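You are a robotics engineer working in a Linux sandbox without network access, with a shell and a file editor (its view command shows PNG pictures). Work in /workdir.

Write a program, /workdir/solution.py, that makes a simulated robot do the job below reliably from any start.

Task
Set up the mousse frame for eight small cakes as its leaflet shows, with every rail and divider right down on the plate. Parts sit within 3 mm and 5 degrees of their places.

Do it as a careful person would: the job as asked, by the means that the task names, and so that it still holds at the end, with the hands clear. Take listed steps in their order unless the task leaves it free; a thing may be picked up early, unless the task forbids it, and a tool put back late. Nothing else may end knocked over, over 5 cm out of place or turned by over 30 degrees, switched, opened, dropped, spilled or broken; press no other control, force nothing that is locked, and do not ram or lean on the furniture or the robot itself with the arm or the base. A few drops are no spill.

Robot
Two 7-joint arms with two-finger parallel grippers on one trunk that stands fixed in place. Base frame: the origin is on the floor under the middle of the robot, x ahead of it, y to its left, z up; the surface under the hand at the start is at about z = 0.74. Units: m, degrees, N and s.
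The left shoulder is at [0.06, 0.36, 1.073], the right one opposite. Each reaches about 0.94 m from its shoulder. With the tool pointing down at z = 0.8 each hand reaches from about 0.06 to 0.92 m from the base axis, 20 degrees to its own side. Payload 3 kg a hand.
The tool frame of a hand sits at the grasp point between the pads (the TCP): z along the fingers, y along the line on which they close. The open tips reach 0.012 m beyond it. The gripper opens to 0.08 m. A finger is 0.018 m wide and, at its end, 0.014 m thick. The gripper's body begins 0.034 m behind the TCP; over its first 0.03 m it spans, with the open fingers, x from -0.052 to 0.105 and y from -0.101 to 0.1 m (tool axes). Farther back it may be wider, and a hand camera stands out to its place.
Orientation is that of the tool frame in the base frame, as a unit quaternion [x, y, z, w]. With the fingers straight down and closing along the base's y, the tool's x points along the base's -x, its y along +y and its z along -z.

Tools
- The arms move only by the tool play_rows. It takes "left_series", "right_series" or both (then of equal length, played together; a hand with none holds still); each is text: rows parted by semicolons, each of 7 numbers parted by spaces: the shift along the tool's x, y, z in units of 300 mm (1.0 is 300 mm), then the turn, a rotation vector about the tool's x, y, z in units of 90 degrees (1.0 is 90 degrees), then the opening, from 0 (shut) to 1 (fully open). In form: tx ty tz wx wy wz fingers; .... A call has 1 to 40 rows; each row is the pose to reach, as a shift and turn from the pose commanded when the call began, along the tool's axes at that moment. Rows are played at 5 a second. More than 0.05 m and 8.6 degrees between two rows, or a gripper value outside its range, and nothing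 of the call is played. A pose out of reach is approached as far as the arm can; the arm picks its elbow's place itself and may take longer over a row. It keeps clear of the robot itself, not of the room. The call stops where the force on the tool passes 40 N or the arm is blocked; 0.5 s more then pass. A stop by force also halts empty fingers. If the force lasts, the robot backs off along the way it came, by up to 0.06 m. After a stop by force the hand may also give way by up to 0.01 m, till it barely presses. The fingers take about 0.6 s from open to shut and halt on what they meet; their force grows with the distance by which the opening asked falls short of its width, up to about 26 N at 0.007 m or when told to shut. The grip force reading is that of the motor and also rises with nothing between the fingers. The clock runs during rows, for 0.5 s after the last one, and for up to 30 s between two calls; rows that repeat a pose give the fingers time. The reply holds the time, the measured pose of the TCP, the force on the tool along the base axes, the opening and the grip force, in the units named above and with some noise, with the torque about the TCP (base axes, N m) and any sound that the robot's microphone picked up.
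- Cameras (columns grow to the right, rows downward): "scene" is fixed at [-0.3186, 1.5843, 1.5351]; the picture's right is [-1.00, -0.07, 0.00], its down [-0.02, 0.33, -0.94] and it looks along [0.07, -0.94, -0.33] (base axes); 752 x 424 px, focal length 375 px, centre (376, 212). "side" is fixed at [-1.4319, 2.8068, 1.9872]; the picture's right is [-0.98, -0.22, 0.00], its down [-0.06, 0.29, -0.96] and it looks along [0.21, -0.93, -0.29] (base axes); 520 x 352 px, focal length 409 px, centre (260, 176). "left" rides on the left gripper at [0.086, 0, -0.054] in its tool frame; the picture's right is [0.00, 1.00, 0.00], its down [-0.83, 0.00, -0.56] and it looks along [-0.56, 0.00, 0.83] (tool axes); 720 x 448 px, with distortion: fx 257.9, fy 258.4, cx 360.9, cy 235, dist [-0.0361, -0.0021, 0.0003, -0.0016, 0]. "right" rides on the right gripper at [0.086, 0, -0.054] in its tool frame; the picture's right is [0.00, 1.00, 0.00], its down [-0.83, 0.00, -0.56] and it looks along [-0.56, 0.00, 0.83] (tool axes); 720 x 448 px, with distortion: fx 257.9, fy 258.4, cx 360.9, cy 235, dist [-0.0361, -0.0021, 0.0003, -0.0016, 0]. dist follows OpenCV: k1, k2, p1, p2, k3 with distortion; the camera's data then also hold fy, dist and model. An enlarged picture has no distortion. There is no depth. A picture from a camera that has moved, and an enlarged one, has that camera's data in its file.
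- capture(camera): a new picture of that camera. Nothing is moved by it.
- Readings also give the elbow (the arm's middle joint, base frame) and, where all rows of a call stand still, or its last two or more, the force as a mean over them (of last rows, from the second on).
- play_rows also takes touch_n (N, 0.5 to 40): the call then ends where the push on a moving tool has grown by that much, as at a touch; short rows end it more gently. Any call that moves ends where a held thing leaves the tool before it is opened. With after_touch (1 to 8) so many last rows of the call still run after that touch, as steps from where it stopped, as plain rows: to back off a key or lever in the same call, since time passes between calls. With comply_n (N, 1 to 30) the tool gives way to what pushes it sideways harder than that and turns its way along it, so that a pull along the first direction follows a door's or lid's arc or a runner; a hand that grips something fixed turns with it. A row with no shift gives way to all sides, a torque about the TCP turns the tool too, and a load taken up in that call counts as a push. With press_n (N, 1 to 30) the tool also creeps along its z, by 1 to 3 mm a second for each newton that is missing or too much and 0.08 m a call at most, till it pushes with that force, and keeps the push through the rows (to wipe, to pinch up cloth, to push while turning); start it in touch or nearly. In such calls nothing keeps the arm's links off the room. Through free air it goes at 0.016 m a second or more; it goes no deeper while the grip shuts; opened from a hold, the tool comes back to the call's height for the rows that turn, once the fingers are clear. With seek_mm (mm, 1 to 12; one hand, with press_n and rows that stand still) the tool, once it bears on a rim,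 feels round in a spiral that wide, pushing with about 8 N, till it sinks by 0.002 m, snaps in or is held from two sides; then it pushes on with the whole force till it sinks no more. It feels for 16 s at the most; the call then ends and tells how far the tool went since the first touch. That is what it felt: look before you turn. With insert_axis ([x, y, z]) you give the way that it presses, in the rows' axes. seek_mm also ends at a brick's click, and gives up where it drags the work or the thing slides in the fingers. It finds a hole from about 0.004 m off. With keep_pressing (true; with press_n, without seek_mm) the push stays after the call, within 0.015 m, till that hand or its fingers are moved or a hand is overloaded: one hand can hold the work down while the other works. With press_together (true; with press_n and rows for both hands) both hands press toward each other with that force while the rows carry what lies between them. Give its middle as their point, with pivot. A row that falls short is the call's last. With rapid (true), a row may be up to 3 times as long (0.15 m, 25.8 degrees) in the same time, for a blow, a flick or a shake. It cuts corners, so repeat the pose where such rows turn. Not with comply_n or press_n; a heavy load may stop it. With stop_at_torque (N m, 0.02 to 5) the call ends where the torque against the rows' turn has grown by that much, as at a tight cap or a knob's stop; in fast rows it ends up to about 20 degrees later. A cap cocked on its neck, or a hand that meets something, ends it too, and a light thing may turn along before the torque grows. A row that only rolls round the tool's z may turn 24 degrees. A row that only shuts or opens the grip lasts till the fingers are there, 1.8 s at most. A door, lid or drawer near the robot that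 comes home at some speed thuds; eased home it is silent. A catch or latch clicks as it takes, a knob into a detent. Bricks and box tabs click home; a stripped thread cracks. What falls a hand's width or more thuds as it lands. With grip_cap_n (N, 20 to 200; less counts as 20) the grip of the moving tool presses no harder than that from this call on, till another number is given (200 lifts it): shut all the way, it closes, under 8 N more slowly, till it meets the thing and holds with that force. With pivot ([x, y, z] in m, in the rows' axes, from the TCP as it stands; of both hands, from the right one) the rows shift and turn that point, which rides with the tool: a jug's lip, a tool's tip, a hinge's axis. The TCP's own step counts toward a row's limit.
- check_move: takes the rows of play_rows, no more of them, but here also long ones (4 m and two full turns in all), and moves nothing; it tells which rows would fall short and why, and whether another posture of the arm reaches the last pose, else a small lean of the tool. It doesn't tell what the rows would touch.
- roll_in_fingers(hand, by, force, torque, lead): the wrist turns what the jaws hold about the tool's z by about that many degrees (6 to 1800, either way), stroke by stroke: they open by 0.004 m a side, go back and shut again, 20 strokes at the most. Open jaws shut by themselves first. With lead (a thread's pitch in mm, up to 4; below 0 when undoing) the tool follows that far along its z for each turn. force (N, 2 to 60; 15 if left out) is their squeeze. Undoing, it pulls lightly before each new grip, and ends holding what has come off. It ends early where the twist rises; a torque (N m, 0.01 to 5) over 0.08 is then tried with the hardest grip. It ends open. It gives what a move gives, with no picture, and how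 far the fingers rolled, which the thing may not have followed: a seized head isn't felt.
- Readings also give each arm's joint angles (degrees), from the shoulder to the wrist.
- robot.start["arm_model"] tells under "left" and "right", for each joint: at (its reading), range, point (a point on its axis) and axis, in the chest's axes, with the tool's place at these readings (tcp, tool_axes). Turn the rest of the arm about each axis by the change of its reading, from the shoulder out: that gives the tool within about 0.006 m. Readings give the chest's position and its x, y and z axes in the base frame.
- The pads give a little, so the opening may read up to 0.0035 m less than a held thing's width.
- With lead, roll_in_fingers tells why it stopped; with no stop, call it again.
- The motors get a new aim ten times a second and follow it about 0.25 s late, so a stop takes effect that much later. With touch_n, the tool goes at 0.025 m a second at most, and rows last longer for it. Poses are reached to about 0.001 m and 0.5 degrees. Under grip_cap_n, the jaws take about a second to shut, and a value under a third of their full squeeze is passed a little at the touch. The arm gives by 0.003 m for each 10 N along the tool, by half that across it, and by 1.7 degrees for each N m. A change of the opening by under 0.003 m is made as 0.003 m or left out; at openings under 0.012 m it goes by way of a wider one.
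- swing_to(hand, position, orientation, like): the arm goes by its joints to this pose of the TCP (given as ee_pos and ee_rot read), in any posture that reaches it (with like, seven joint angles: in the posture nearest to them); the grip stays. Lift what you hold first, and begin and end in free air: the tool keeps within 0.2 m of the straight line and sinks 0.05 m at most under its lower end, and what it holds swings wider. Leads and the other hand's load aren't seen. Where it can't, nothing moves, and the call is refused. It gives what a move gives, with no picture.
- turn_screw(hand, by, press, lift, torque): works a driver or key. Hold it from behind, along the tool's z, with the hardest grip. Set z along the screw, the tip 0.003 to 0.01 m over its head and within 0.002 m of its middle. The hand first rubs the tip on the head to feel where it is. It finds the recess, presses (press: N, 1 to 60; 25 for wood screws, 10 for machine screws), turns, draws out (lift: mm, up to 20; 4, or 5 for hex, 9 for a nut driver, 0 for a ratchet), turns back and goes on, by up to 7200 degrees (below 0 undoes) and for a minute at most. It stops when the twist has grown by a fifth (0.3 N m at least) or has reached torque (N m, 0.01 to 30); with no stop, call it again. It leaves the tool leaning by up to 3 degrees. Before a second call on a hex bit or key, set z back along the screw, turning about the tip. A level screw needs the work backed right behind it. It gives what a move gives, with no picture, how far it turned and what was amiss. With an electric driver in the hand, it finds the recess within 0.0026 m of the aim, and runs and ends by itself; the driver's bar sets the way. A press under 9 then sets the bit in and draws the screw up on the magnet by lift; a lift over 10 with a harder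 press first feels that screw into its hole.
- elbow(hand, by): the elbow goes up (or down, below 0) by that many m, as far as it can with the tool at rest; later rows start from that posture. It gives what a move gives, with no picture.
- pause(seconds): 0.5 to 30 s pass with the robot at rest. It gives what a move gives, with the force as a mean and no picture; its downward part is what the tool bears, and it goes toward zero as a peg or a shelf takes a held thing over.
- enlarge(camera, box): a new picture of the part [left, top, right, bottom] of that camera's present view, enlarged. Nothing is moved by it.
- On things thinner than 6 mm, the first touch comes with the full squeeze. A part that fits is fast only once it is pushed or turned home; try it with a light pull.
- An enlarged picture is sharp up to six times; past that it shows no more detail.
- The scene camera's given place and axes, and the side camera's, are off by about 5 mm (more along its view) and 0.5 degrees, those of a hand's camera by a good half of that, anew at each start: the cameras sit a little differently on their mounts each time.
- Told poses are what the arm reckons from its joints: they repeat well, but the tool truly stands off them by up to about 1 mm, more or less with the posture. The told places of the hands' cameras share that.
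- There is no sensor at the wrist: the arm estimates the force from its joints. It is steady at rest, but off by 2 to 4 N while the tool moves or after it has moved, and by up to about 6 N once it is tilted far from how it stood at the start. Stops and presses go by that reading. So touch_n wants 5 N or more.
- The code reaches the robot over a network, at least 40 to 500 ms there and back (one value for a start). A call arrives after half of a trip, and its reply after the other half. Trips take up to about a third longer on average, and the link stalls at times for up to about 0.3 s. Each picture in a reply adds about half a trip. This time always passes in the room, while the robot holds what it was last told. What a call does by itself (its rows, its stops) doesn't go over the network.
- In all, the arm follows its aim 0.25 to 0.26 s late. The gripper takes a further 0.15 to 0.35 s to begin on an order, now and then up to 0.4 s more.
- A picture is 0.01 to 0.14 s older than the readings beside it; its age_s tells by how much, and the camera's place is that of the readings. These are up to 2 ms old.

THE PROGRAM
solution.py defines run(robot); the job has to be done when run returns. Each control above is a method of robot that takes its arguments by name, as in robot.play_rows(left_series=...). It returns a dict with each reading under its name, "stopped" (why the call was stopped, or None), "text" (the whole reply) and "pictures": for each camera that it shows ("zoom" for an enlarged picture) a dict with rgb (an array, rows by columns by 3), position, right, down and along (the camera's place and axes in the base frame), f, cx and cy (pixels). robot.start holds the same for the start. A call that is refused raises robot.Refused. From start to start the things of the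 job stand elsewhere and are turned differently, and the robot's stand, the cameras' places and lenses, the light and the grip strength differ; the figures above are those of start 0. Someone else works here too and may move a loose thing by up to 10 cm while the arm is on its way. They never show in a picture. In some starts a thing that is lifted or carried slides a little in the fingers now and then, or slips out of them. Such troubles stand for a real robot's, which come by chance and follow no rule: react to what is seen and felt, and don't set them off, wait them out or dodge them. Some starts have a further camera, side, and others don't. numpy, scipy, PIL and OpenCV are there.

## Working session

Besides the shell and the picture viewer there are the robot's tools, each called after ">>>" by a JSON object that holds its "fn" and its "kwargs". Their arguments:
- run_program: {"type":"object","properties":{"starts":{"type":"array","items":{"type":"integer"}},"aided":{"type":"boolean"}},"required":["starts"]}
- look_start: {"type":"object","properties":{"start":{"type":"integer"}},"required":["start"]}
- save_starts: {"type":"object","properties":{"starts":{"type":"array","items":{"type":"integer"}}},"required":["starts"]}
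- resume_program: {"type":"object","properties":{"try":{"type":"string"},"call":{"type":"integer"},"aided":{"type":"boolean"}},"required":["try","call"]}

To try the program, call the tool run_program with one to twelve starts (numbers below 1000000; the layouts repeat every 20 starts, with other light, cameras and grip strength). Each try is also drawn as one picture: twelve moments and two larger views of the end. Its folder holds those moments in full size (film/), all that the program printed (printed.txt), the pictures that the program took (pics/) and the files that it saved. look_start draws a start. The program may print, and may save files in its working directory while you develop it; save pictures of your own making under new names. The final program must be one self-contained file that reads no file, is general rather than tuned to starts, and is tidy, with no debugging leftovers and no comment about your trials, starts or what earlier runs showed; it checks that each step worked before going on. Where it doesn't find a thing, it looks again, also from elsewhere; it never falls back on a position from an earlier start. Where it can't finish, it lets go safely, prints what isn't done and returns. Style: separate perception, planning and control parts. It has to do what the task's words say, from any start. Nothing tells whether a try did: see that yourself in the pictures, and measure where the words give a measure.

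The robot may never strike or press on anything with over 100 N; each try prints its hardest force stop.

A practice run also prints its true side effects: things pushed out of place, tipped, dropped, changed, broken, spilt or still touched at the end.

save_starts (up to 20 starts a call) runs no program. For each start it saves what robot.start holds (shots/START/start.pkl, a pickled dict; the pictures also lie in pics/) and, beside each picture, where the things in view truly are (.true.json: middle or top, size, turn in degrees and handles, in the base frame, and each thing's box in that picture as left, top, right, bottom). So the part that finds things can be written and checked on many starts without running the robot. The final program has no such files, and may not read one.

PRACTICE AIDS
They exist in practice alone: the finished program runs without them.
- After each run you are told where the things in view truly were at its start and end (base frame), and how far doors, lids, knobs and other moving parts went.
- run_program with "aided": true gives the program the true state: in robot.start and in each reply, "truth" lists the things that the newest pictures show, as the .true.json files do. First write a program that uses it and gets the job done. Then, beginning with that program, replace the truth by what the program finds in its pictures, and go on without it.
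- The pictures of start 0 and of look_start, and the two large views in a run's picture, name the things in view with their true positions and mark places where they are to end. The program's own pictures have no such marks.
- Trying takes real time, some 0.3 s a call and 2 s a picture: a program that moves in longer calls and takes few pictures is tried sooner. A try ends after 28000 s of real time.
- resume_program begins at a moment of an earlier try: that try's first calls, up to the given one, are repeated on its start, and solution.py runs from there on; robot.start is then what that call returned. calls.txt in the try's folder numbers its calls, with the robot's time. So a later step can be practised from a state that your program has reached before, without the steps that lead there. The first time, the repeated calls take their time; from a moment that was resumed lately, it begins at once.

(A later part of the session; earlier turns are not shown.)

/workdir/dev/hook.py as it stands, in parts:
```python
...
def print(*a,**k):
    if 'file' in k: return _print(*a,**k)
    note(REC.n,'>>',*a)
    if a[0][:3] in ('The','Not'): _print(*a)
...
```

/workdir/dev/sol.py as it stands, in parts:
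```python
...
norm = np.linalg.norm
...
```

>>> {"fn": "run_program", "kwargs": {"starts": [210,211,212,213,214,215,216,217,218,219]}}

```text
start 210: the program ran to its end; ended at 264 s after 217 calls; force stops 0; side effects: none; picture: runs/027_start210/film.png
truly, at the start (base frame, m): mousse frame plate middle [0.557, 0.1, 0.754], turned 82.0 degrees; long silver rail middle [0.549, 0.392, 0.766], turned 21.0 degrees; long silver rail middle [0.561, 0.359, 0.766], turned 21.0 degrees; long silver rail middle [0.574, 0.325, 0.766], turned 21.0 degrees; teal divider middle [0.41, -0.103, 0.766], turned 38.0 degrees; teal divider middle [0.432, -0.131, 0.766], turned 38.0 degrees; teal divider middle [0.454, -0.16, 0.766], turned 38.0 degrees; teal divider middle [0.477, -0.188, 0.766], turned 38.0 degrees; teal divider middle [0.499, -0.217, 0.766], turned 38.0 degrees; short drying rack middle [0.454, -0.16, 0.749], turned -52.0 degrees; long drying rack middle [0.561, 0.359, 0.749], turned -69.0 degrees; blue bridge bar middle [0.525, -0.43, 0.744], turned -90.0 degrees; red knob middle [0.59, -0.45, 0.754], turned 90.0 degrees; frame leaflet middle [0.818, 0.031, 0.873], turned -75.0 degrees; strainer disc middle [0.41, -0.45, 0.752], turned -90.0 degrees
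truly, at the end (base frame, m): mousse frame plate middle [0.557, 0.1, 0.754], turned 82.0 degrees; long silver rail middle [0.505, 0.106, 0.769], turned -98.0 degrees; long silver rail middle [0.608, 0.092, 0.769], turned -98.0 degrees; long silver rail middle [0.557, 0.099, 0.769], turned -98.0 degrees; teal divider middle [0.557, 0.099, 0.769], turned -8.0 degrees; teal divider middle [0.563, 0.147, 0.769], turned -8.0 degrees; teal divider middle [0.55, 0.052, 0.769], turned -8.0 degrees; teal divider middle [0.569, 0.195, 0.769], turned -8.0 degrees; teal divider middle [0.544, 0.005, 0.769], turned -8.0 degrees; strainer disc middle [0.41, -0.45, 0.752], turned -90.0 degrees; blue bridge bar middle [0.525, -0.43, 0.744], turned -90.0 degrees; long drying rack middle [0.561, 0.359, 0.749], turned -69.0 degrees; red knob middle [0.59, -0.45, 0.754], turned 90.0 degrees; glaze depositor middle [0.455, -0.64, 0.842], turned -90.0 degrees; short drying rack middle [0.454, -0.159, 0.749], turned -52.0 degrees
The frame is set up.

start 211: the program ran to its end; ended at 400 s after 228 calls; force stops 0; side effects: none; picture: runs/027_start211/film.png
truly, at the start (base frame, m): mousse frame plate middle [0.493, 0.064, 0.754], turned -15.0 degrees; long silver rail middle [0.52, 0.345, 0.766], turned 1.0 degrees; long silver rail middle [0.521, 0.309, 0.766], turned 1.0 degrees; long silver rail middle [0.522, 0.273, 0.766], turned 1.0 degrees; teal divider middle [0.571, -0.115, 0.766], turned -35.0 degrees; teal divider middle [0.55, -0.145, 0.766], turned -35.0 degrees; teal divider middle [0.53, -0.174, 0.766], turned -35.0 degrees; teal divider middle [0.509, -0.204, 0.766], turned -35.0 degrees; teal divider middle [0.489, -0.234, 0.766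], turned -35.0 degrees; short drying rack middle [0.53, -0.174, 0.749], turned -125.0 degrees; long drying rack middle [0.521, 0.309, 0.749], turned -89.0 degrees; frame leaflet middle [0.82, -0.025, 0.873], turned -93.0 degrees; blue bridge bar middle [0.525, -0.48, 0.744], turned -90.0 degrees; red knob middle [0.59, -0.5, 0.754], turned 90.0 degrees
truly, at the end (base frame, m): mousse frame plate middle [0.493, 0.064, 0.754], turned -15.0 degrees; long silver rail middle [0.507, 0.114, 0.769], turned -15.0 degrees; long silver rail middle [0.48, 0.014, 0.769], turned -15.0 degrees; long silver rail middle [0.493, 0.064, 0.769], turned -15.0 degrees; teal divider middle [0.493, 0.064, 0.769], turned 75.0 degrees; teal divider middle [0.447, 0.076, 0.769], turned 75.0 degrees; teal divider middle [0.54, 0.052, 0.769], turned 75.0 degrees; teal divider middle [0.4, 0.089, 0.769], turned 75.0 degrees; teal divider middle [0.586, 0.039, 0.769], turned 75.0 degrees; blue bridge bar middle [0.525, -0.48, 0.744], turned -90.0 degrees; long drying rack middle [0.521, 0.309, 0.749], turned -89.0 degrees; strainer disc middle [0.41, -0.5, 0.752], turned -90.0 degrees; red knob middle [0.59, -0.5, 0.754], turned 90.0 degrees; glaze depositor middle [0.455, -0.69, 0.842], turned -90.0 degrees; short drying rack middle [0.529, -0.175, 0.749], turned -124.0 degrees
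inner divider: the divider slipped out of the fingers
The frame is set up.

start 212: the program ran to its end; ended at 328 s after 214 calls; force stops 0; side effects: none; picture: runs/027_start212/film.png
truly, at the start (base frame, m): mousse frame plate middle [0.584, 0.058, 0.754], turned 51.0 degrees; long silver rail middle [0.494, 0.356, 0.766], turned 30.0 degrees; long silver rail middle [0.512, 0.325, 0.766], turned 30.0 degrees; long silver rail middle [0.529, 0.294, 0.766], turned 30.0 degrees; teal divider middle [0.657, -0.14, 0.766], turned -6.0 degrees; teal divider middle [0.654, -0.176, 0.766], turned -6.0 degrees; teal divider middle [0.65, -0.211, 0.766], turned -6.0 degrees; teal divider middle [0.647, -0.247, 0.766], turned -6.0 degrees; teal divider middle [0.643, -0.283, 0.766], turned -6.0 degrees; long drying rack middle [0.512, 0.325, 0.749], turned -60.0 degrees; short drying rack middle [0.65, -0.211, 0.749], turned -96.0 degrees; blue bridge bar middle [0.575, -0.48, 0.744], turned -90.0 degrees; frame leaflet middle [0.881, 0.155, 0.873], turned -87.0 degrees; strainer disc middle [0.46, -0.5, 0.752], turned -90.0 degrees; red knob middle [0.64, -0.5, 0.754], turned 90.0 degrees
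truly, at the end (base frame, m): mousse frame plate middle [0.584, 0.058, 0.754], turned 51.0 degrees; long silver rail middle [0.544, 0.091, 0.769], turned 51.0 degrees; long silver rail middle [0.624, 0.026, 0.769], turned 51.0 degrees; long silver rail middle [0.584, 0.058, 0.769], turned 51.0 degrees; teal divider middle [0.584, 0.058, 0.769], turned -39.0 degrees; teal divider middle [0.614, 0.096, 0.769], turned -39.0 degrees; teal divider middle [0.554, 0.021, 0.769], turned -39.0 degrees; teal divider middle [0.644, 0.133, 0.769], turned -39.0 degrees; teal divider middle [0.524, -0.016, 0.769], turned -39.0 degrees; long drying rack middle [0.511, 0.326, 0.749], turned -60.0 degrees; strainer disc middle [0.46, -0.5, 0.752], turned -90.0 degrees; blue bridge bar middle [0.575, -0.48, 0.744], turned -90.0 degrees; red knob middle [0.64, -0.5, 0.754], turned 90.0 degrees; glaze depositor middle [0.505, -0.69, 0.842], turned -90.0 degrees; short drying rack middle [0.651, -0.211, 0.749], turned -96.0 degrees
The frame is set up.

start 213: the program ran to its end; ended at 416 s after 279 calls; force stops 0; side effects: none; picture: runs/027_start213/film.png
truly, at the start (base frame, m): mousse frame plate middle [0.461, -0.038, 0.754], turned -41.0 degrees; long silver rail middle [0.519, 0.275, 0.766], turned 20.0 degrees; long silver rail middle [0.532, 0.241, 0.766], turned 20.0 degrees; long silver rail middle [0.544, 0.207, 0.766], turned 20.0 degrees; teal divider middle [0.466, -0.23, 0.766], turned 9.0 degrees; teal divider middle [0.471, -0.265, 0.766], turned 9.0 degrees; teal divider middle [0.477, -0.301, 0.766], turned 9.0 degrees; teal divider middle [0.483, -0.336, 0.766], turned 9.0 degrees; teal divider middle [0.488, -0.372, 0.766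], turned 9.0 degrees; frame leaflet middle [0.776, 0.064, 0.873], turned -90.0 degrees; long drying rack middle [0.532, 0.241, 0.749], turned -70.0 degrees; short drying rack middle [0.477, -0.301, 0.749], turned -81.0 degrees; strainer disc middle [0.41, -0.6, 0.752], turned -90.0 degrees; blue bridge bar middle [0.525, -0.58, 0.744], turned -90.0 degrees; red knob middle [0.59, -0.6, 0.754], turned 90.0 degrees
truly, at the end (base frame, m): mousse frame plate middle [0.461, -0.038, 0.754], turned -41.0 degrees; long silver rail middle [0.495, 0.001, 0.769], turned -41.0 degrees; long silver rail middle [0.427, -0.077, 0.769], turned -41.0 degrees; long silver rail middle [0.461, -0.038, 0.769], turned -41.0 degrees; teal divider middle [0.461, -0.038, 0.769], turned 49.0 degrees; teal divider middle [0.425, -0.007, 0.769], turned 49.0 degrees; teal divider middle [0.497, -0.07, 0.769], turned 49.0 degrees; teal divider middle [0.389, 0.025, 0.769], turned 49.0 degrees; teal divider middle [0.533, -0.102, 0.769], turned 49.0 degrees; short drying rack middle [0.477, -0.299, 0.749], turned -81.0 degrees; long drying rack middle [0.531, 0.242, 0.749], turned -70.0 degrees; blue bridge bar middle [0.525, -0.58, 0.744], turned -90.0 degrees; strainer disc middle [0.41, -0.6, 0.752], turned -90.0 degrees; red knob middle [0.59, -0.6, 0.754], turned 90.0 degrees
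outer divider: the divider slipped out of the fingers
outer divider: the divider slipped out of the fingers
The frame is set up.

start 214: the program ran to its end; ended at 341 s after 252 calls; force stops 0; side effects: none; picture: runs/027_start214/film.png
truly, at the start (base frame, m): mousse frame plate middle [0.484, 0.022, 0.754], turned 176.0 degrees; long silver rail middle [0.548, 0.269, 0.766], turned 9.0 degrees; long silver rail middle [0.554, 0.233, 0.766], turned 9.0 degrees; long silver rail middle [0.559, 0.198, 0.766], turned 9.0 degrees; teal divider middle [0.534, -0.205, 0.766], turned -2.0 degrees; teal divider middle [0.532, -0.241, 0.766], turned -2.0 degrees; teal divider middle [0.531, -0.277, 0.766], turned -2.0 degrees; teal divider middle [0.529, -0.313, 0.766], turned -2.0 degrees; teal divider middle [0.528, -0.349, 0.766], turned -2.0 degrees; short drying rack middle [0.531, -0.277, 0.749], turned -92.0 degrees; frame leaflet middle [0.837, -0.012, 0.873], turned -90.0 degrees; long drying rack middle [0.554, 0.233, 0.749], turned -81.0 degrees; red knob middle [0.59, -0.55, 0.754], turned 90.0 degrees; blue bridge bar middle [0.525, -0.53, 0.744], turned -90.0 degrees; strainer disc middle [0.41, -0.55, 0.752], turned -90.0 degrees
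truly, at the end (base frame, m): mousse frame plate middle [0.484, 0.022, 0.754], turned 176.0 degrees; long silver rail middle [0.487, 0.074, 0.769], turned -4.0 degrees; long silver rail middle [0.48, -0.03, 0.769], turned -4.0 degrees; long silver rail middle [0.483, 0.022, 0.769], turned -4.0 degrees; teal divider middle [0.484, 0.022, 0.769], turned 86.0 degrees; teal divider middle [0.436, 0.026, 0.769], turned 86.0 degrees; teal divider middle [0.532, 0.019, 0.769], turned 86.0 degrees; teal divider middle [0.388, 0.029, 0.769], turned 86.0 degrees; teal divider middle [0.579, 0.016, 0.769], turned -94.0 degrees; short drying rack middle [0.531, -0.277, 0.749], turned -92.0 degrees; blue bridge bar middle [0.525, -0.53, 0.744], turned -90.0 degrees; strainer disc middle [0.41, -0.55, 0.752], turned -90.0 degrees; red knob middle [0.59, -0.55, 0.754], turned 90.0 degrees; long drying rack middle [0.553, 0.234, 0.749], turned -81.0 degrees; glaze depositor middle [0.455, -0.74, 0.842], turned -90.0 degrees
outer divider: the divider slipped out of the fingers
The frame is set up.

start 215: the program ran to its end; ended at 288 s after 216 calls; force stops 0; side effects: none; picture: runs/027_start215/film.png
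truly, at the start (base frame, m): mousse frame plate middle [0.46, 0.059, 0.754], turned 163.0 degrees; long silver rail middle [0.495, 0.374, 0.766], turned -14.0 degrees; long silver rail middle [0.487, 0.339, 0.766], turned -14.0 degrees; long silver rail middle [0.478, 0.304, 0.766], turned -14.0 degrees; teal divider middle [0.498, -0.186, 0.766], turned -34.0 degrees; teal divider middle [0.478, -0.216, 0.766], turned -34.0 degrees; teal divider middle [0.459, -0.246, 0.766], turned -34.0 degrees; teal divider middle [0.439, -0.276, 0.766], turned -34.0 degrees; teal divider middle [0.419, -0.306, 0.766], turned -34.0 degrees; short drying rack middle [0.459, -0.246, 0.749], turned -124.0 degrees; frame leaflet middle [0.757, 0.007, 0.873], turned -81.0 degrees; blue bridge bar middle [0.475, -0.48, 0.744], turned -90.0 degrees; red knob middle [0.54, -0.5, 0.754], turned 90.0 degrees; strainer disc middle [0.36, -0.5, 0.752], turned -90.0 degrees; long drying rack middle [0.487, 0.339, 0.749], turned -104.0 degrees; glaze depositor middle [0.405, -0.69, 0.842], turned -90.0 degrees
truly, at the end (base frame, m): mousse frame plate middle [0.46, 0.059, 0.754], turned 163.0 degrees; long silver rail middle [0.475, 0.109, 0.769], turned -17.0 degrees; long silver rail middle [0.445, 0.01, 0.769], turned -17.0 degrees; long silver rail middle [0.46, 0.06, 0.769], turned -17.0 degrees; teal divider middle [0.46, 0.059, 0.769], turned 73.0 degrees; teal divider middle [0.414, 0.074, 0.769], turned 73.0 degrees; teal divider middle [0.506, 0.045, 0.769], turned 73.0 degrees; teal divider middle [0.369, 0.088, 0.769], turned 73.0 degrees; teal divider middle [0.552, 0.031, 0.769], turned 73.0 degrees; long drying rack middle [0.487, 0.339, 0.749], turned -104.0 degrees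; blue bridge bar middle [0.475, -0.48, 0.744], turned -90.0 degrees; red knob middle [0.54, -0.5, 0.754], turned 90.0 degrees; strainer disc middle [0.36, -0.5, 0.752], turned -90.0 degrees; short drying rack middle [0.459, -0.246, 0.749], turned -124.0 degrees; glaze depositor middle [0.405, -0.69, 0.842], turned -90.0 degrees
The frame is set up.

start 216: the program ran to its end; ended at 312 s after 222 calls; force stops 0; side effects: none; picture: runs/027_start216/film.png
truly, at the start (base frame, m): mousse frame plate middle [0.433, 0.012, 0.754], turned 39.0 degrees; long silver rail middle [0.506, 0.313, 0.766], turned -18.0 degrees; long silver rail middle [0.494, 0.279, 0.766], turned -18.0 degrees; long silver rail middle [0.483, 0.244, 0.766], turned -18.0 degrees; teal divider middle [0.415, -0.214, 0.766], turned -33.0 degrees; teal divider middle [0.395, -0.244, 0.766], turned -33.0 degrees; teal divider middle [0.376, -0.274, 0.766], turned -33.0 degrees; teal divider middle [0.356, -0.304, 0.766], turned -33.0 degrees; teal divider middle [0.336, -0.334, 0.766], turned -33.0 degrees; long drying rack middle [0.494, 0.279, 0.749], turned -108.0 degrees; short drying rack middle [0.376, -0.274, 0.749], turned -123.0 degrees; frame leaflet middle [0.764, 0.119, 0.873], turned -99.0 degrees; blue bridge bar middle [0.475, -0.53, 0.744], turned -90.0 degrees; red knob middle [0.54, -0.55, 0.754], turned 90.0 degrees; strainer disc middle [0.36, -0.55, 0.752], turned -90.0 degrees
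truly, at the end (base frame, m): mousse frame plate middle [0.433, 0.012, 0.754], turned 39.0 degrees; long silver rail middle [0.4, 0.053, 0.769], turned 39.0 degrees; long silver rail middle [0.465, -0.028, 0.769], turned 39.0 degrees; long silver rail middle [0.433, 0.013, 0.769], turned 39.0 degrees; teal divider middle [0.433, 0.012, 0.769], turned -51.0 degrees; teal divider middle [0.471, 0.043, 0.769], turned -51.0 degrees; teal divider middle [0.395, -0.018, 0.769], turned -51.0 degrees; teal divider middle [0.508, 0.073, 0.769], turned -51.0 degrees; teal divider middle [0.358, -0.048, 0.769], turned -51.0 degrees; long drying rack middle [0.495, 0.28, 0.749], turned -108.0 degrees; blue bridge bar middle [0.475, -0.53, 0.744], turned -90.0 degrees; short drying rack middle [0.376, -0.274, 0.749], turned -123.0 degrees; red knob middle [0.54, -0.55, 0.754], turned 90.0 degrees; strainer disc middle [0.36, -0.55, 0.752], turned -90.0 degrees; glaze depositor middle [0.405, -0.74, 0.842], turned -90.0 degrees
The frame is set up.

start 217: the program ran to its end; ended at 293 s after 209 calls; force stops 0; side effects: none; picture: runs/027_start217/film.png
truly, at the start (base frame, m): mousse frame plate middle [0.558, 0.021, 0.754], turned -180.0 degrees; long silver rail middle [0.6, 0.244, 0.766], turned -30.0 degrees; long silver rail middle [0.582, 0.213, 0.766], turned -30.0 degrees; long silver rail middle [0.564, 0.182, 0.766], turned -30.0 degrees; teal divider middle [0.48, -0.175, 0.766], turned -24.0 degrees; teal divider middle [0.465, -0.208, 0.766], turned -24.0 degrees; teal divider middle [0.45, -0.241, 0.766], turned -24.0 degrees; teal divider middle [0.435, -0.274, 0.766], turned -24.0 degrees; teal divider middle [0.42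, -0.306, 0.766], turned -24.0 degrees; long drying rack middle [0.582, 0.213, 0.749], turned -120.0 degrees; short drying rack middle [0.45, -0.241, 0.749], turned -114.0 degrees; frame leaflet middle [0.877, 0.106, 0.873], turned -80.0 degrees; blue bridge bar middle [0.575, -0.53, 0.744], turned -90.0 degrees; strainer disc middle [0.46, -0.55, 0.752], turned -90.0 degrees; red knob middle [0.64, -0.55, 0.754], turned 90.0 degrees
truly, at the end (base frame, m): mousse frame plate middle [0.558, 0.021, 0.754], turned -180.0 degrees; long silver rail middle [0.558, 0.073, 0.769], turned 0.0 degrees; long silver rail middle [0.559, -0.031, 0.769], turned 0.0 degrees; long silver rail middle [0.558, 0.021, 0.769], turned 0.0 degrees; teal divider middle [0.559, 0.021, 0.769], turned 90.0 degrees; teal divider middle [0.606, 0.021, 0.769], turned 90.0 degrees; teal divider middle [0.511, 0.02, 0.769], turned 90.0 degrees; teal divider middle [0.654, 0.021, 0.769], turned 91.0 degrees; teal divider middle [0.463, 0.02, 0.769], turned 90.0 degrees; strainer disc middle [0.46, -0.55, 0.752], turned -90.0 degrees; short drying rack middle [0.449, -0.242, 0.749], turned -114.0 degrees; blue bridge bar middle [0.575, -0.53, 0.744], turned -90.0 degrees; red knob middle [0.64, -0.55, 0.754], turned 90.0 degrees; long drying rack middle [0.582, 0.213, 0.749], turned -120.0 degrees; glaze depositor middle [0.505, -0.74, 0.842], turned -90.0 degrees
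The frame is set up.

start 218: the program ran to its end; ended at 291 s after 210 calls; force stops 0; side effects: none; picture: runs/027_start218/film.png
truly, at the start (base frame, m): mousse frame plate middle [0.546, 0.022, 0.754], turned 126.0 degrees; long silver rail middle [0.628, 0.33, 0.766], turned -18.0 degrees; long silver rail middle [0.617, 0.295, 0.766], turned -18.0 degrees; long silver rail middle [0.606, 0.261, 0.766], turned -18.0 degrees; teal divider middle [0.479, -0.196, 0.766], turned 16.0 degrees; teal divider middle [0.489, -0.231, 0.766], turned 16.0 degrees; teal divider middle [0.499, -0.265, 0.766], turned 16.0 degrees; teal divider middle [0.508, -0.3, 0.766], turned 16.0 degrees; teal divider middle [0.518, -0.334, 0.766], turned 16.0 degrees; short drying rack middle [0.499, -0.265, 0.749], turned -74.0 degrees; long drying rack middle [0.617, 0.295, 0.749], turned -108.0 degrees; frame leaflet middle [0.862, -0.028, 0.873], turned -76.0 degrees; blue bridge bar middle [0.625, -0.53, 0.744], turned -90.0 degrees; strainer disc middle [0.51, -0.55, 0.752], turned -90.0 degrees; red knob middle [0.69, -0.55, 0.754], turned 90.0 degrees
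truly, at the end (base frame, m): mousse frame plate middle [0.546, 0.022, 0.754], turned 127.0 degrees; long silver rail middle [0.588, 0.053, 0.769], turned -54.0 degrees; long silver rail middle [0.505, -0.009, 0.769], turned -53.0 degrees; long silver rail middle [0.546, 0.022, 0.769], turned -53.0 degrees; teal divider middle [0.546, 0.022, 0.769], turned 37.0 degrees; teal divider middle [0.518, 0.06, 0.769], turned 37.0 degrees; teal divider middle [0.575, -0.017, 0.769], turned 36.0 degrees; teal divider middle [0.489, 0.099, 0.769], turned 36.0 degrees; teal divider middle [0.603, -0.055, 0.769], turned 36.0 degrees; short drying rack middle [0.499, -0.265, 0.749], turned -74.0 degrees; strainer disc middle [0.51, -0.55, 0.752], turned -90.0 degrees; long drying rack middle [0.617, 0.295, 0.749], turned -108.0 degrees; blue bridge bar middle [0.625, -0.53, 0.744], turned -90.0 degrees; red knob middle [0.69, -0.55, 0.754], turned 90.0 degrees; glaze depositor middle [0.555, -0.74, 0.842], turned -90.0 degrees
The frame is set up.

start 219: the program ran to its end; ended at 314 s after 210 calls; force stops 0; side effects: none; picture: runs/027_start219/film.png
truly, at the start (base frame, m): mousse frame plate middle [0.595, 0.009, 0.754], turned 24.0 degrees; long silver rail middle [0.503, 0.274, 0.766], turned 26.0 degrees; long silver rail middle [0.519, 0.241, 0.766], turned 26.0 degrees; long silver rail middle [0.535, 0.209, 0.766], turned 26.0 degrees; teal divider middle [0.776, -0.095, 0.766], turned 10.0 degrees; teal divider middle [0.783, -0.13, 0.766], turned 10.0 degrees; teal divider middle [0.789, -0.166, 0.766], turned 10.0 degrees; teal divider middle [0.796, -0.201, 0.766], turned 10.0 degrees; teal divider middle [0.802, -0.236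, 0.766], turned 10.0 degrees; long drying rack middle [0.519, 0.241, 0.749], turned -64.0 degrees; frame leaflet middle [0.885, 0.23, 0.873], turned -38.0 degrees; short drying rack middle [0.789, -0.166, 0.749], turned -80.0 degrees
truly, at the end (base frame, m): mousse frame plate middle [0.595, 0.009, 0.754], turned 24.0 degrees; long silver rail middle [0.575, 0.057, 0.769], turned 24.0 degrees; long silver rail middle [0.617, -0.038, 0.769], turned 24.0 degrees; long silver rail middle [0.596, 0.01, 0.769], turned 24.0 degrees; teal divider middle [0.596, 0.01, 0.769], turned 114.0 degrees; teal divider middle [0.552, -0.01, 0.769], turned 114.0 degrees; teal divider middle [0.64, 0.029, 0.769], turned 114.0 degrees; teal divider middle [0.508, -0.029, 0.769], turned 114.0 degrees; teal divider middle [0.683, 0.048, 0.769], turned 114.0 degrees; long drying rack middle [0.519, 0.242, 0.749], turned -64.0 degrees
The frame is set up.
```

```bash
cd /workdir; ls runs/027_start213; ls runs/027_start213/film; cat runs/027_start213/printed.txt; tail -3 runs/027_start213/calls.txt
```

```text
calls.txt
film
film.png
pics
printed.txt
solution.py
00_0s.png
01_24s.png
02_46s.png
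03_72s.png
04_95s.png
05_116s.png
06_149s.png
07_176s.png
08_222s.png
09_286s.png
10_351s.png
11_416s.png
outer divider: the divider slipped out of the fingers
outer divider: the divider slipped out of the fingers
The frame is set up.
277 406.9 s capture
278 413.3 s play_rows
279 416.1 s play_rows
```

View /workdir/runs/027_start213/film.png

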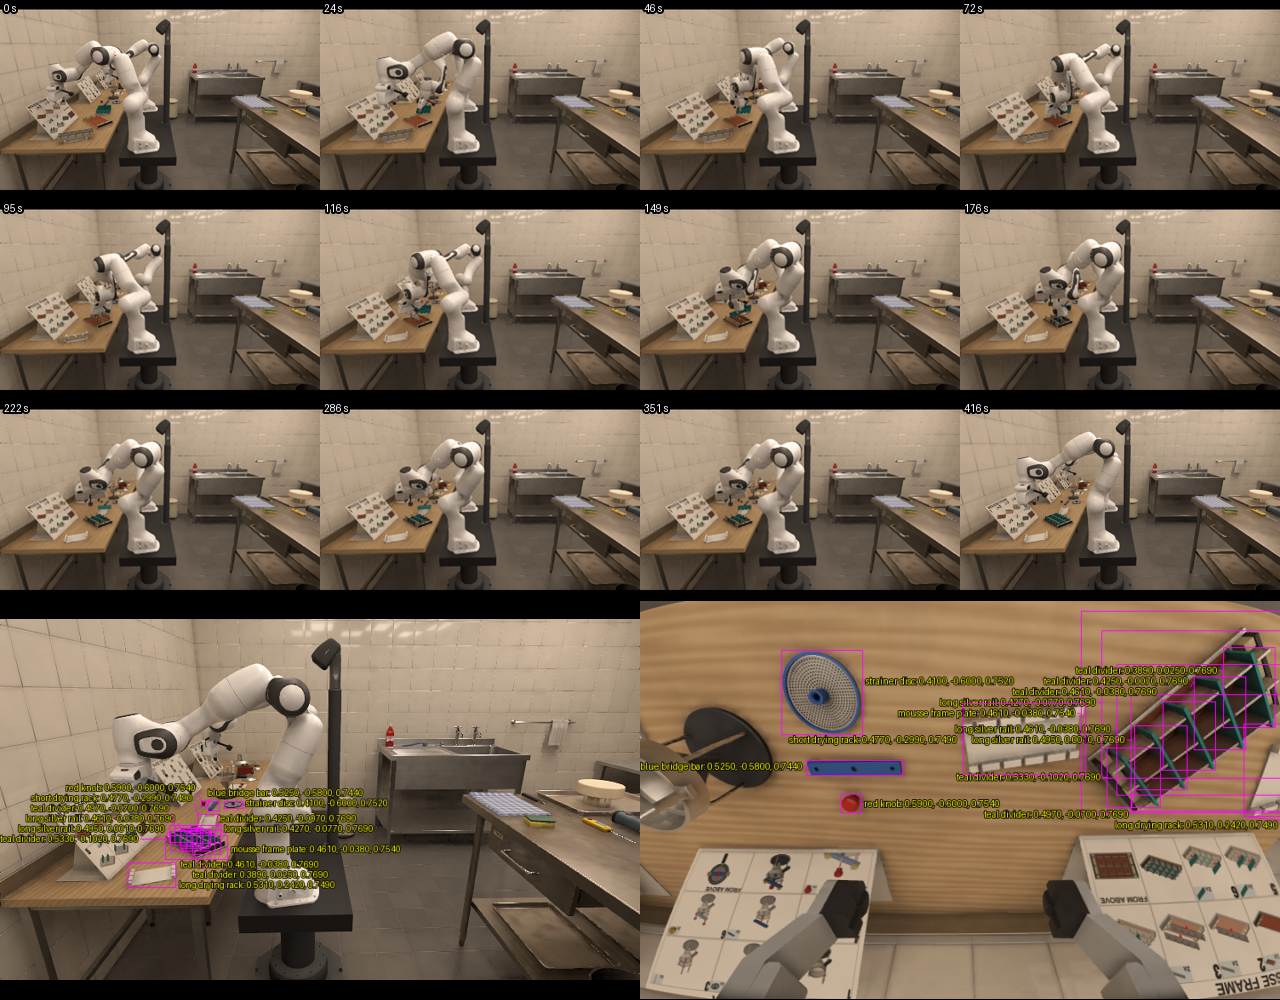

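```bash
cd /workdir/dev; cat > meas.py <<'EOF'
import numpy as np
def check(name, plate, rails, divs):
    x,y,z,a=plate; c,s=np.cos(np.radians(a)),np.sin(np.radians(a))
    worst=0; wa=0; used=[]
    for parts,seats,off in ((rails,[(0,0),(0,52),(0,-52)],0),(divs,[(k*48,0) for k in range(-2,3)],90)):
        got=set()
        for px,py,pz,pa in parts:
            u=((px-x)*c+(py-y)*s)*1000; v=(-(px-x)*s+(py-y)*c)*1000
            d=[np.linalg.norm([u-p,v-q,(pz-0.769)*1000]) for p,q in seats]
            got.add(int(np.argmin(d))); worst=max(worst,min(d)); wa=max(wa,abs((pa-a-off+90)%180-90))
        assert len(got)==len(seats)
    print(name,'worst %.1f mm, %.0f deg'%(worst,wa))
def P(t):
    v=[float(k) for k in t.split()]; return [(v[i],v[i+1],0.769,v[i+2]) for i in range(0,len(v),3)]
def C(n,t):
    p=P(t); check(n,p[0],p[1:4],p[4:])
if __name__=='__main__':
  C(210,".557 .1 82 .505 .106 -98 .608 .092 -98 .557 .099 -98 .557 .099 -8 .563 .147 -8 .55 .052 -8 .569 .195 -8 .544 .005 -8")
  C(211,".493 .064 -15 .507 .114 -15 .48 .014 -15 .493 .064 -15 .493 .064 75 .447 .076 75 .54 .052 75 .4 .089 75 .586 .039 75")
  C(212,".584 .058 51 .544 .091 51 .624 .026 51 .584 .058 51 .584 .058 -39 .614 .096 -39 .554 .021 -39 .644 .133 -39 .524 -.016 -39")
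  C(213,".461 -.038 -41 .495 .001 -41 .427 -.077 -41 .461 -.038 -41 .461 -.038 49 .425 -.007 49 .497 -.07 49 .389 .025 49 .533 -.102 49")
  C(214,".484 .022 176 .487 .074 -4 .48 -.03 -4 .483 .022 -4 .484 .022 86 .436 .026 86 .532 .019 86 .388 .029 86 .579 .016 -94")
  C(215,".46 .059 163 .475 .109 -17 .445 .01 -17 .46 .06 -17 .46 .059 73 .414 .074 73 .506 .045 73 .369 .088 73 .552 .031 73")
  C(216,".433 .012 39 .4 .053 39 .465 -.028 39 .433 .013 39 .433 .012 -51 .471 .043 -51 .395 -.018 -51 .508 .073 -51 .358 -.048 -51")
  C(217,".558 .021 -180 .558 .073 0 .559 -.031 0 .558 .021 0 .559 .021 90 .606 .021 90 .511 .02 90 .654 .021 91 .463 .02 90")
  C(218,".546 .022 127 .588 .053 -54 .505 -.009 -53 .546 .022 -53 .546 .022 37 .518 .06 37 .575 -.017 36 .489 .099 36 .603 -.055 36")
  C(219,".595 .009 24 .575 .057 24 .617 -.038 24 .596 .01 24 .596 .01 114 .552 -.01 114 .64 .029 114 .508 -.029 114 .683 .048 114")
EOF
python3 meas.py
```

```text
210 worst 1.4 mm, 0 deg
211 worst 0.8 mm, 0 deg
212 worst 0.8 mm, 0 deg
213 worst 1.1 mm, 0 deg
214 worst 1.0 mm, 0 deg
215 worst 1.2 mm, 0 deg
216 worst 1.1 mm, 0 deg
217 worst 1.4 mm, 1 deg
218 worst 0.9 mm, 1 deg
219 worst 1.4 mm, 0 deg
```

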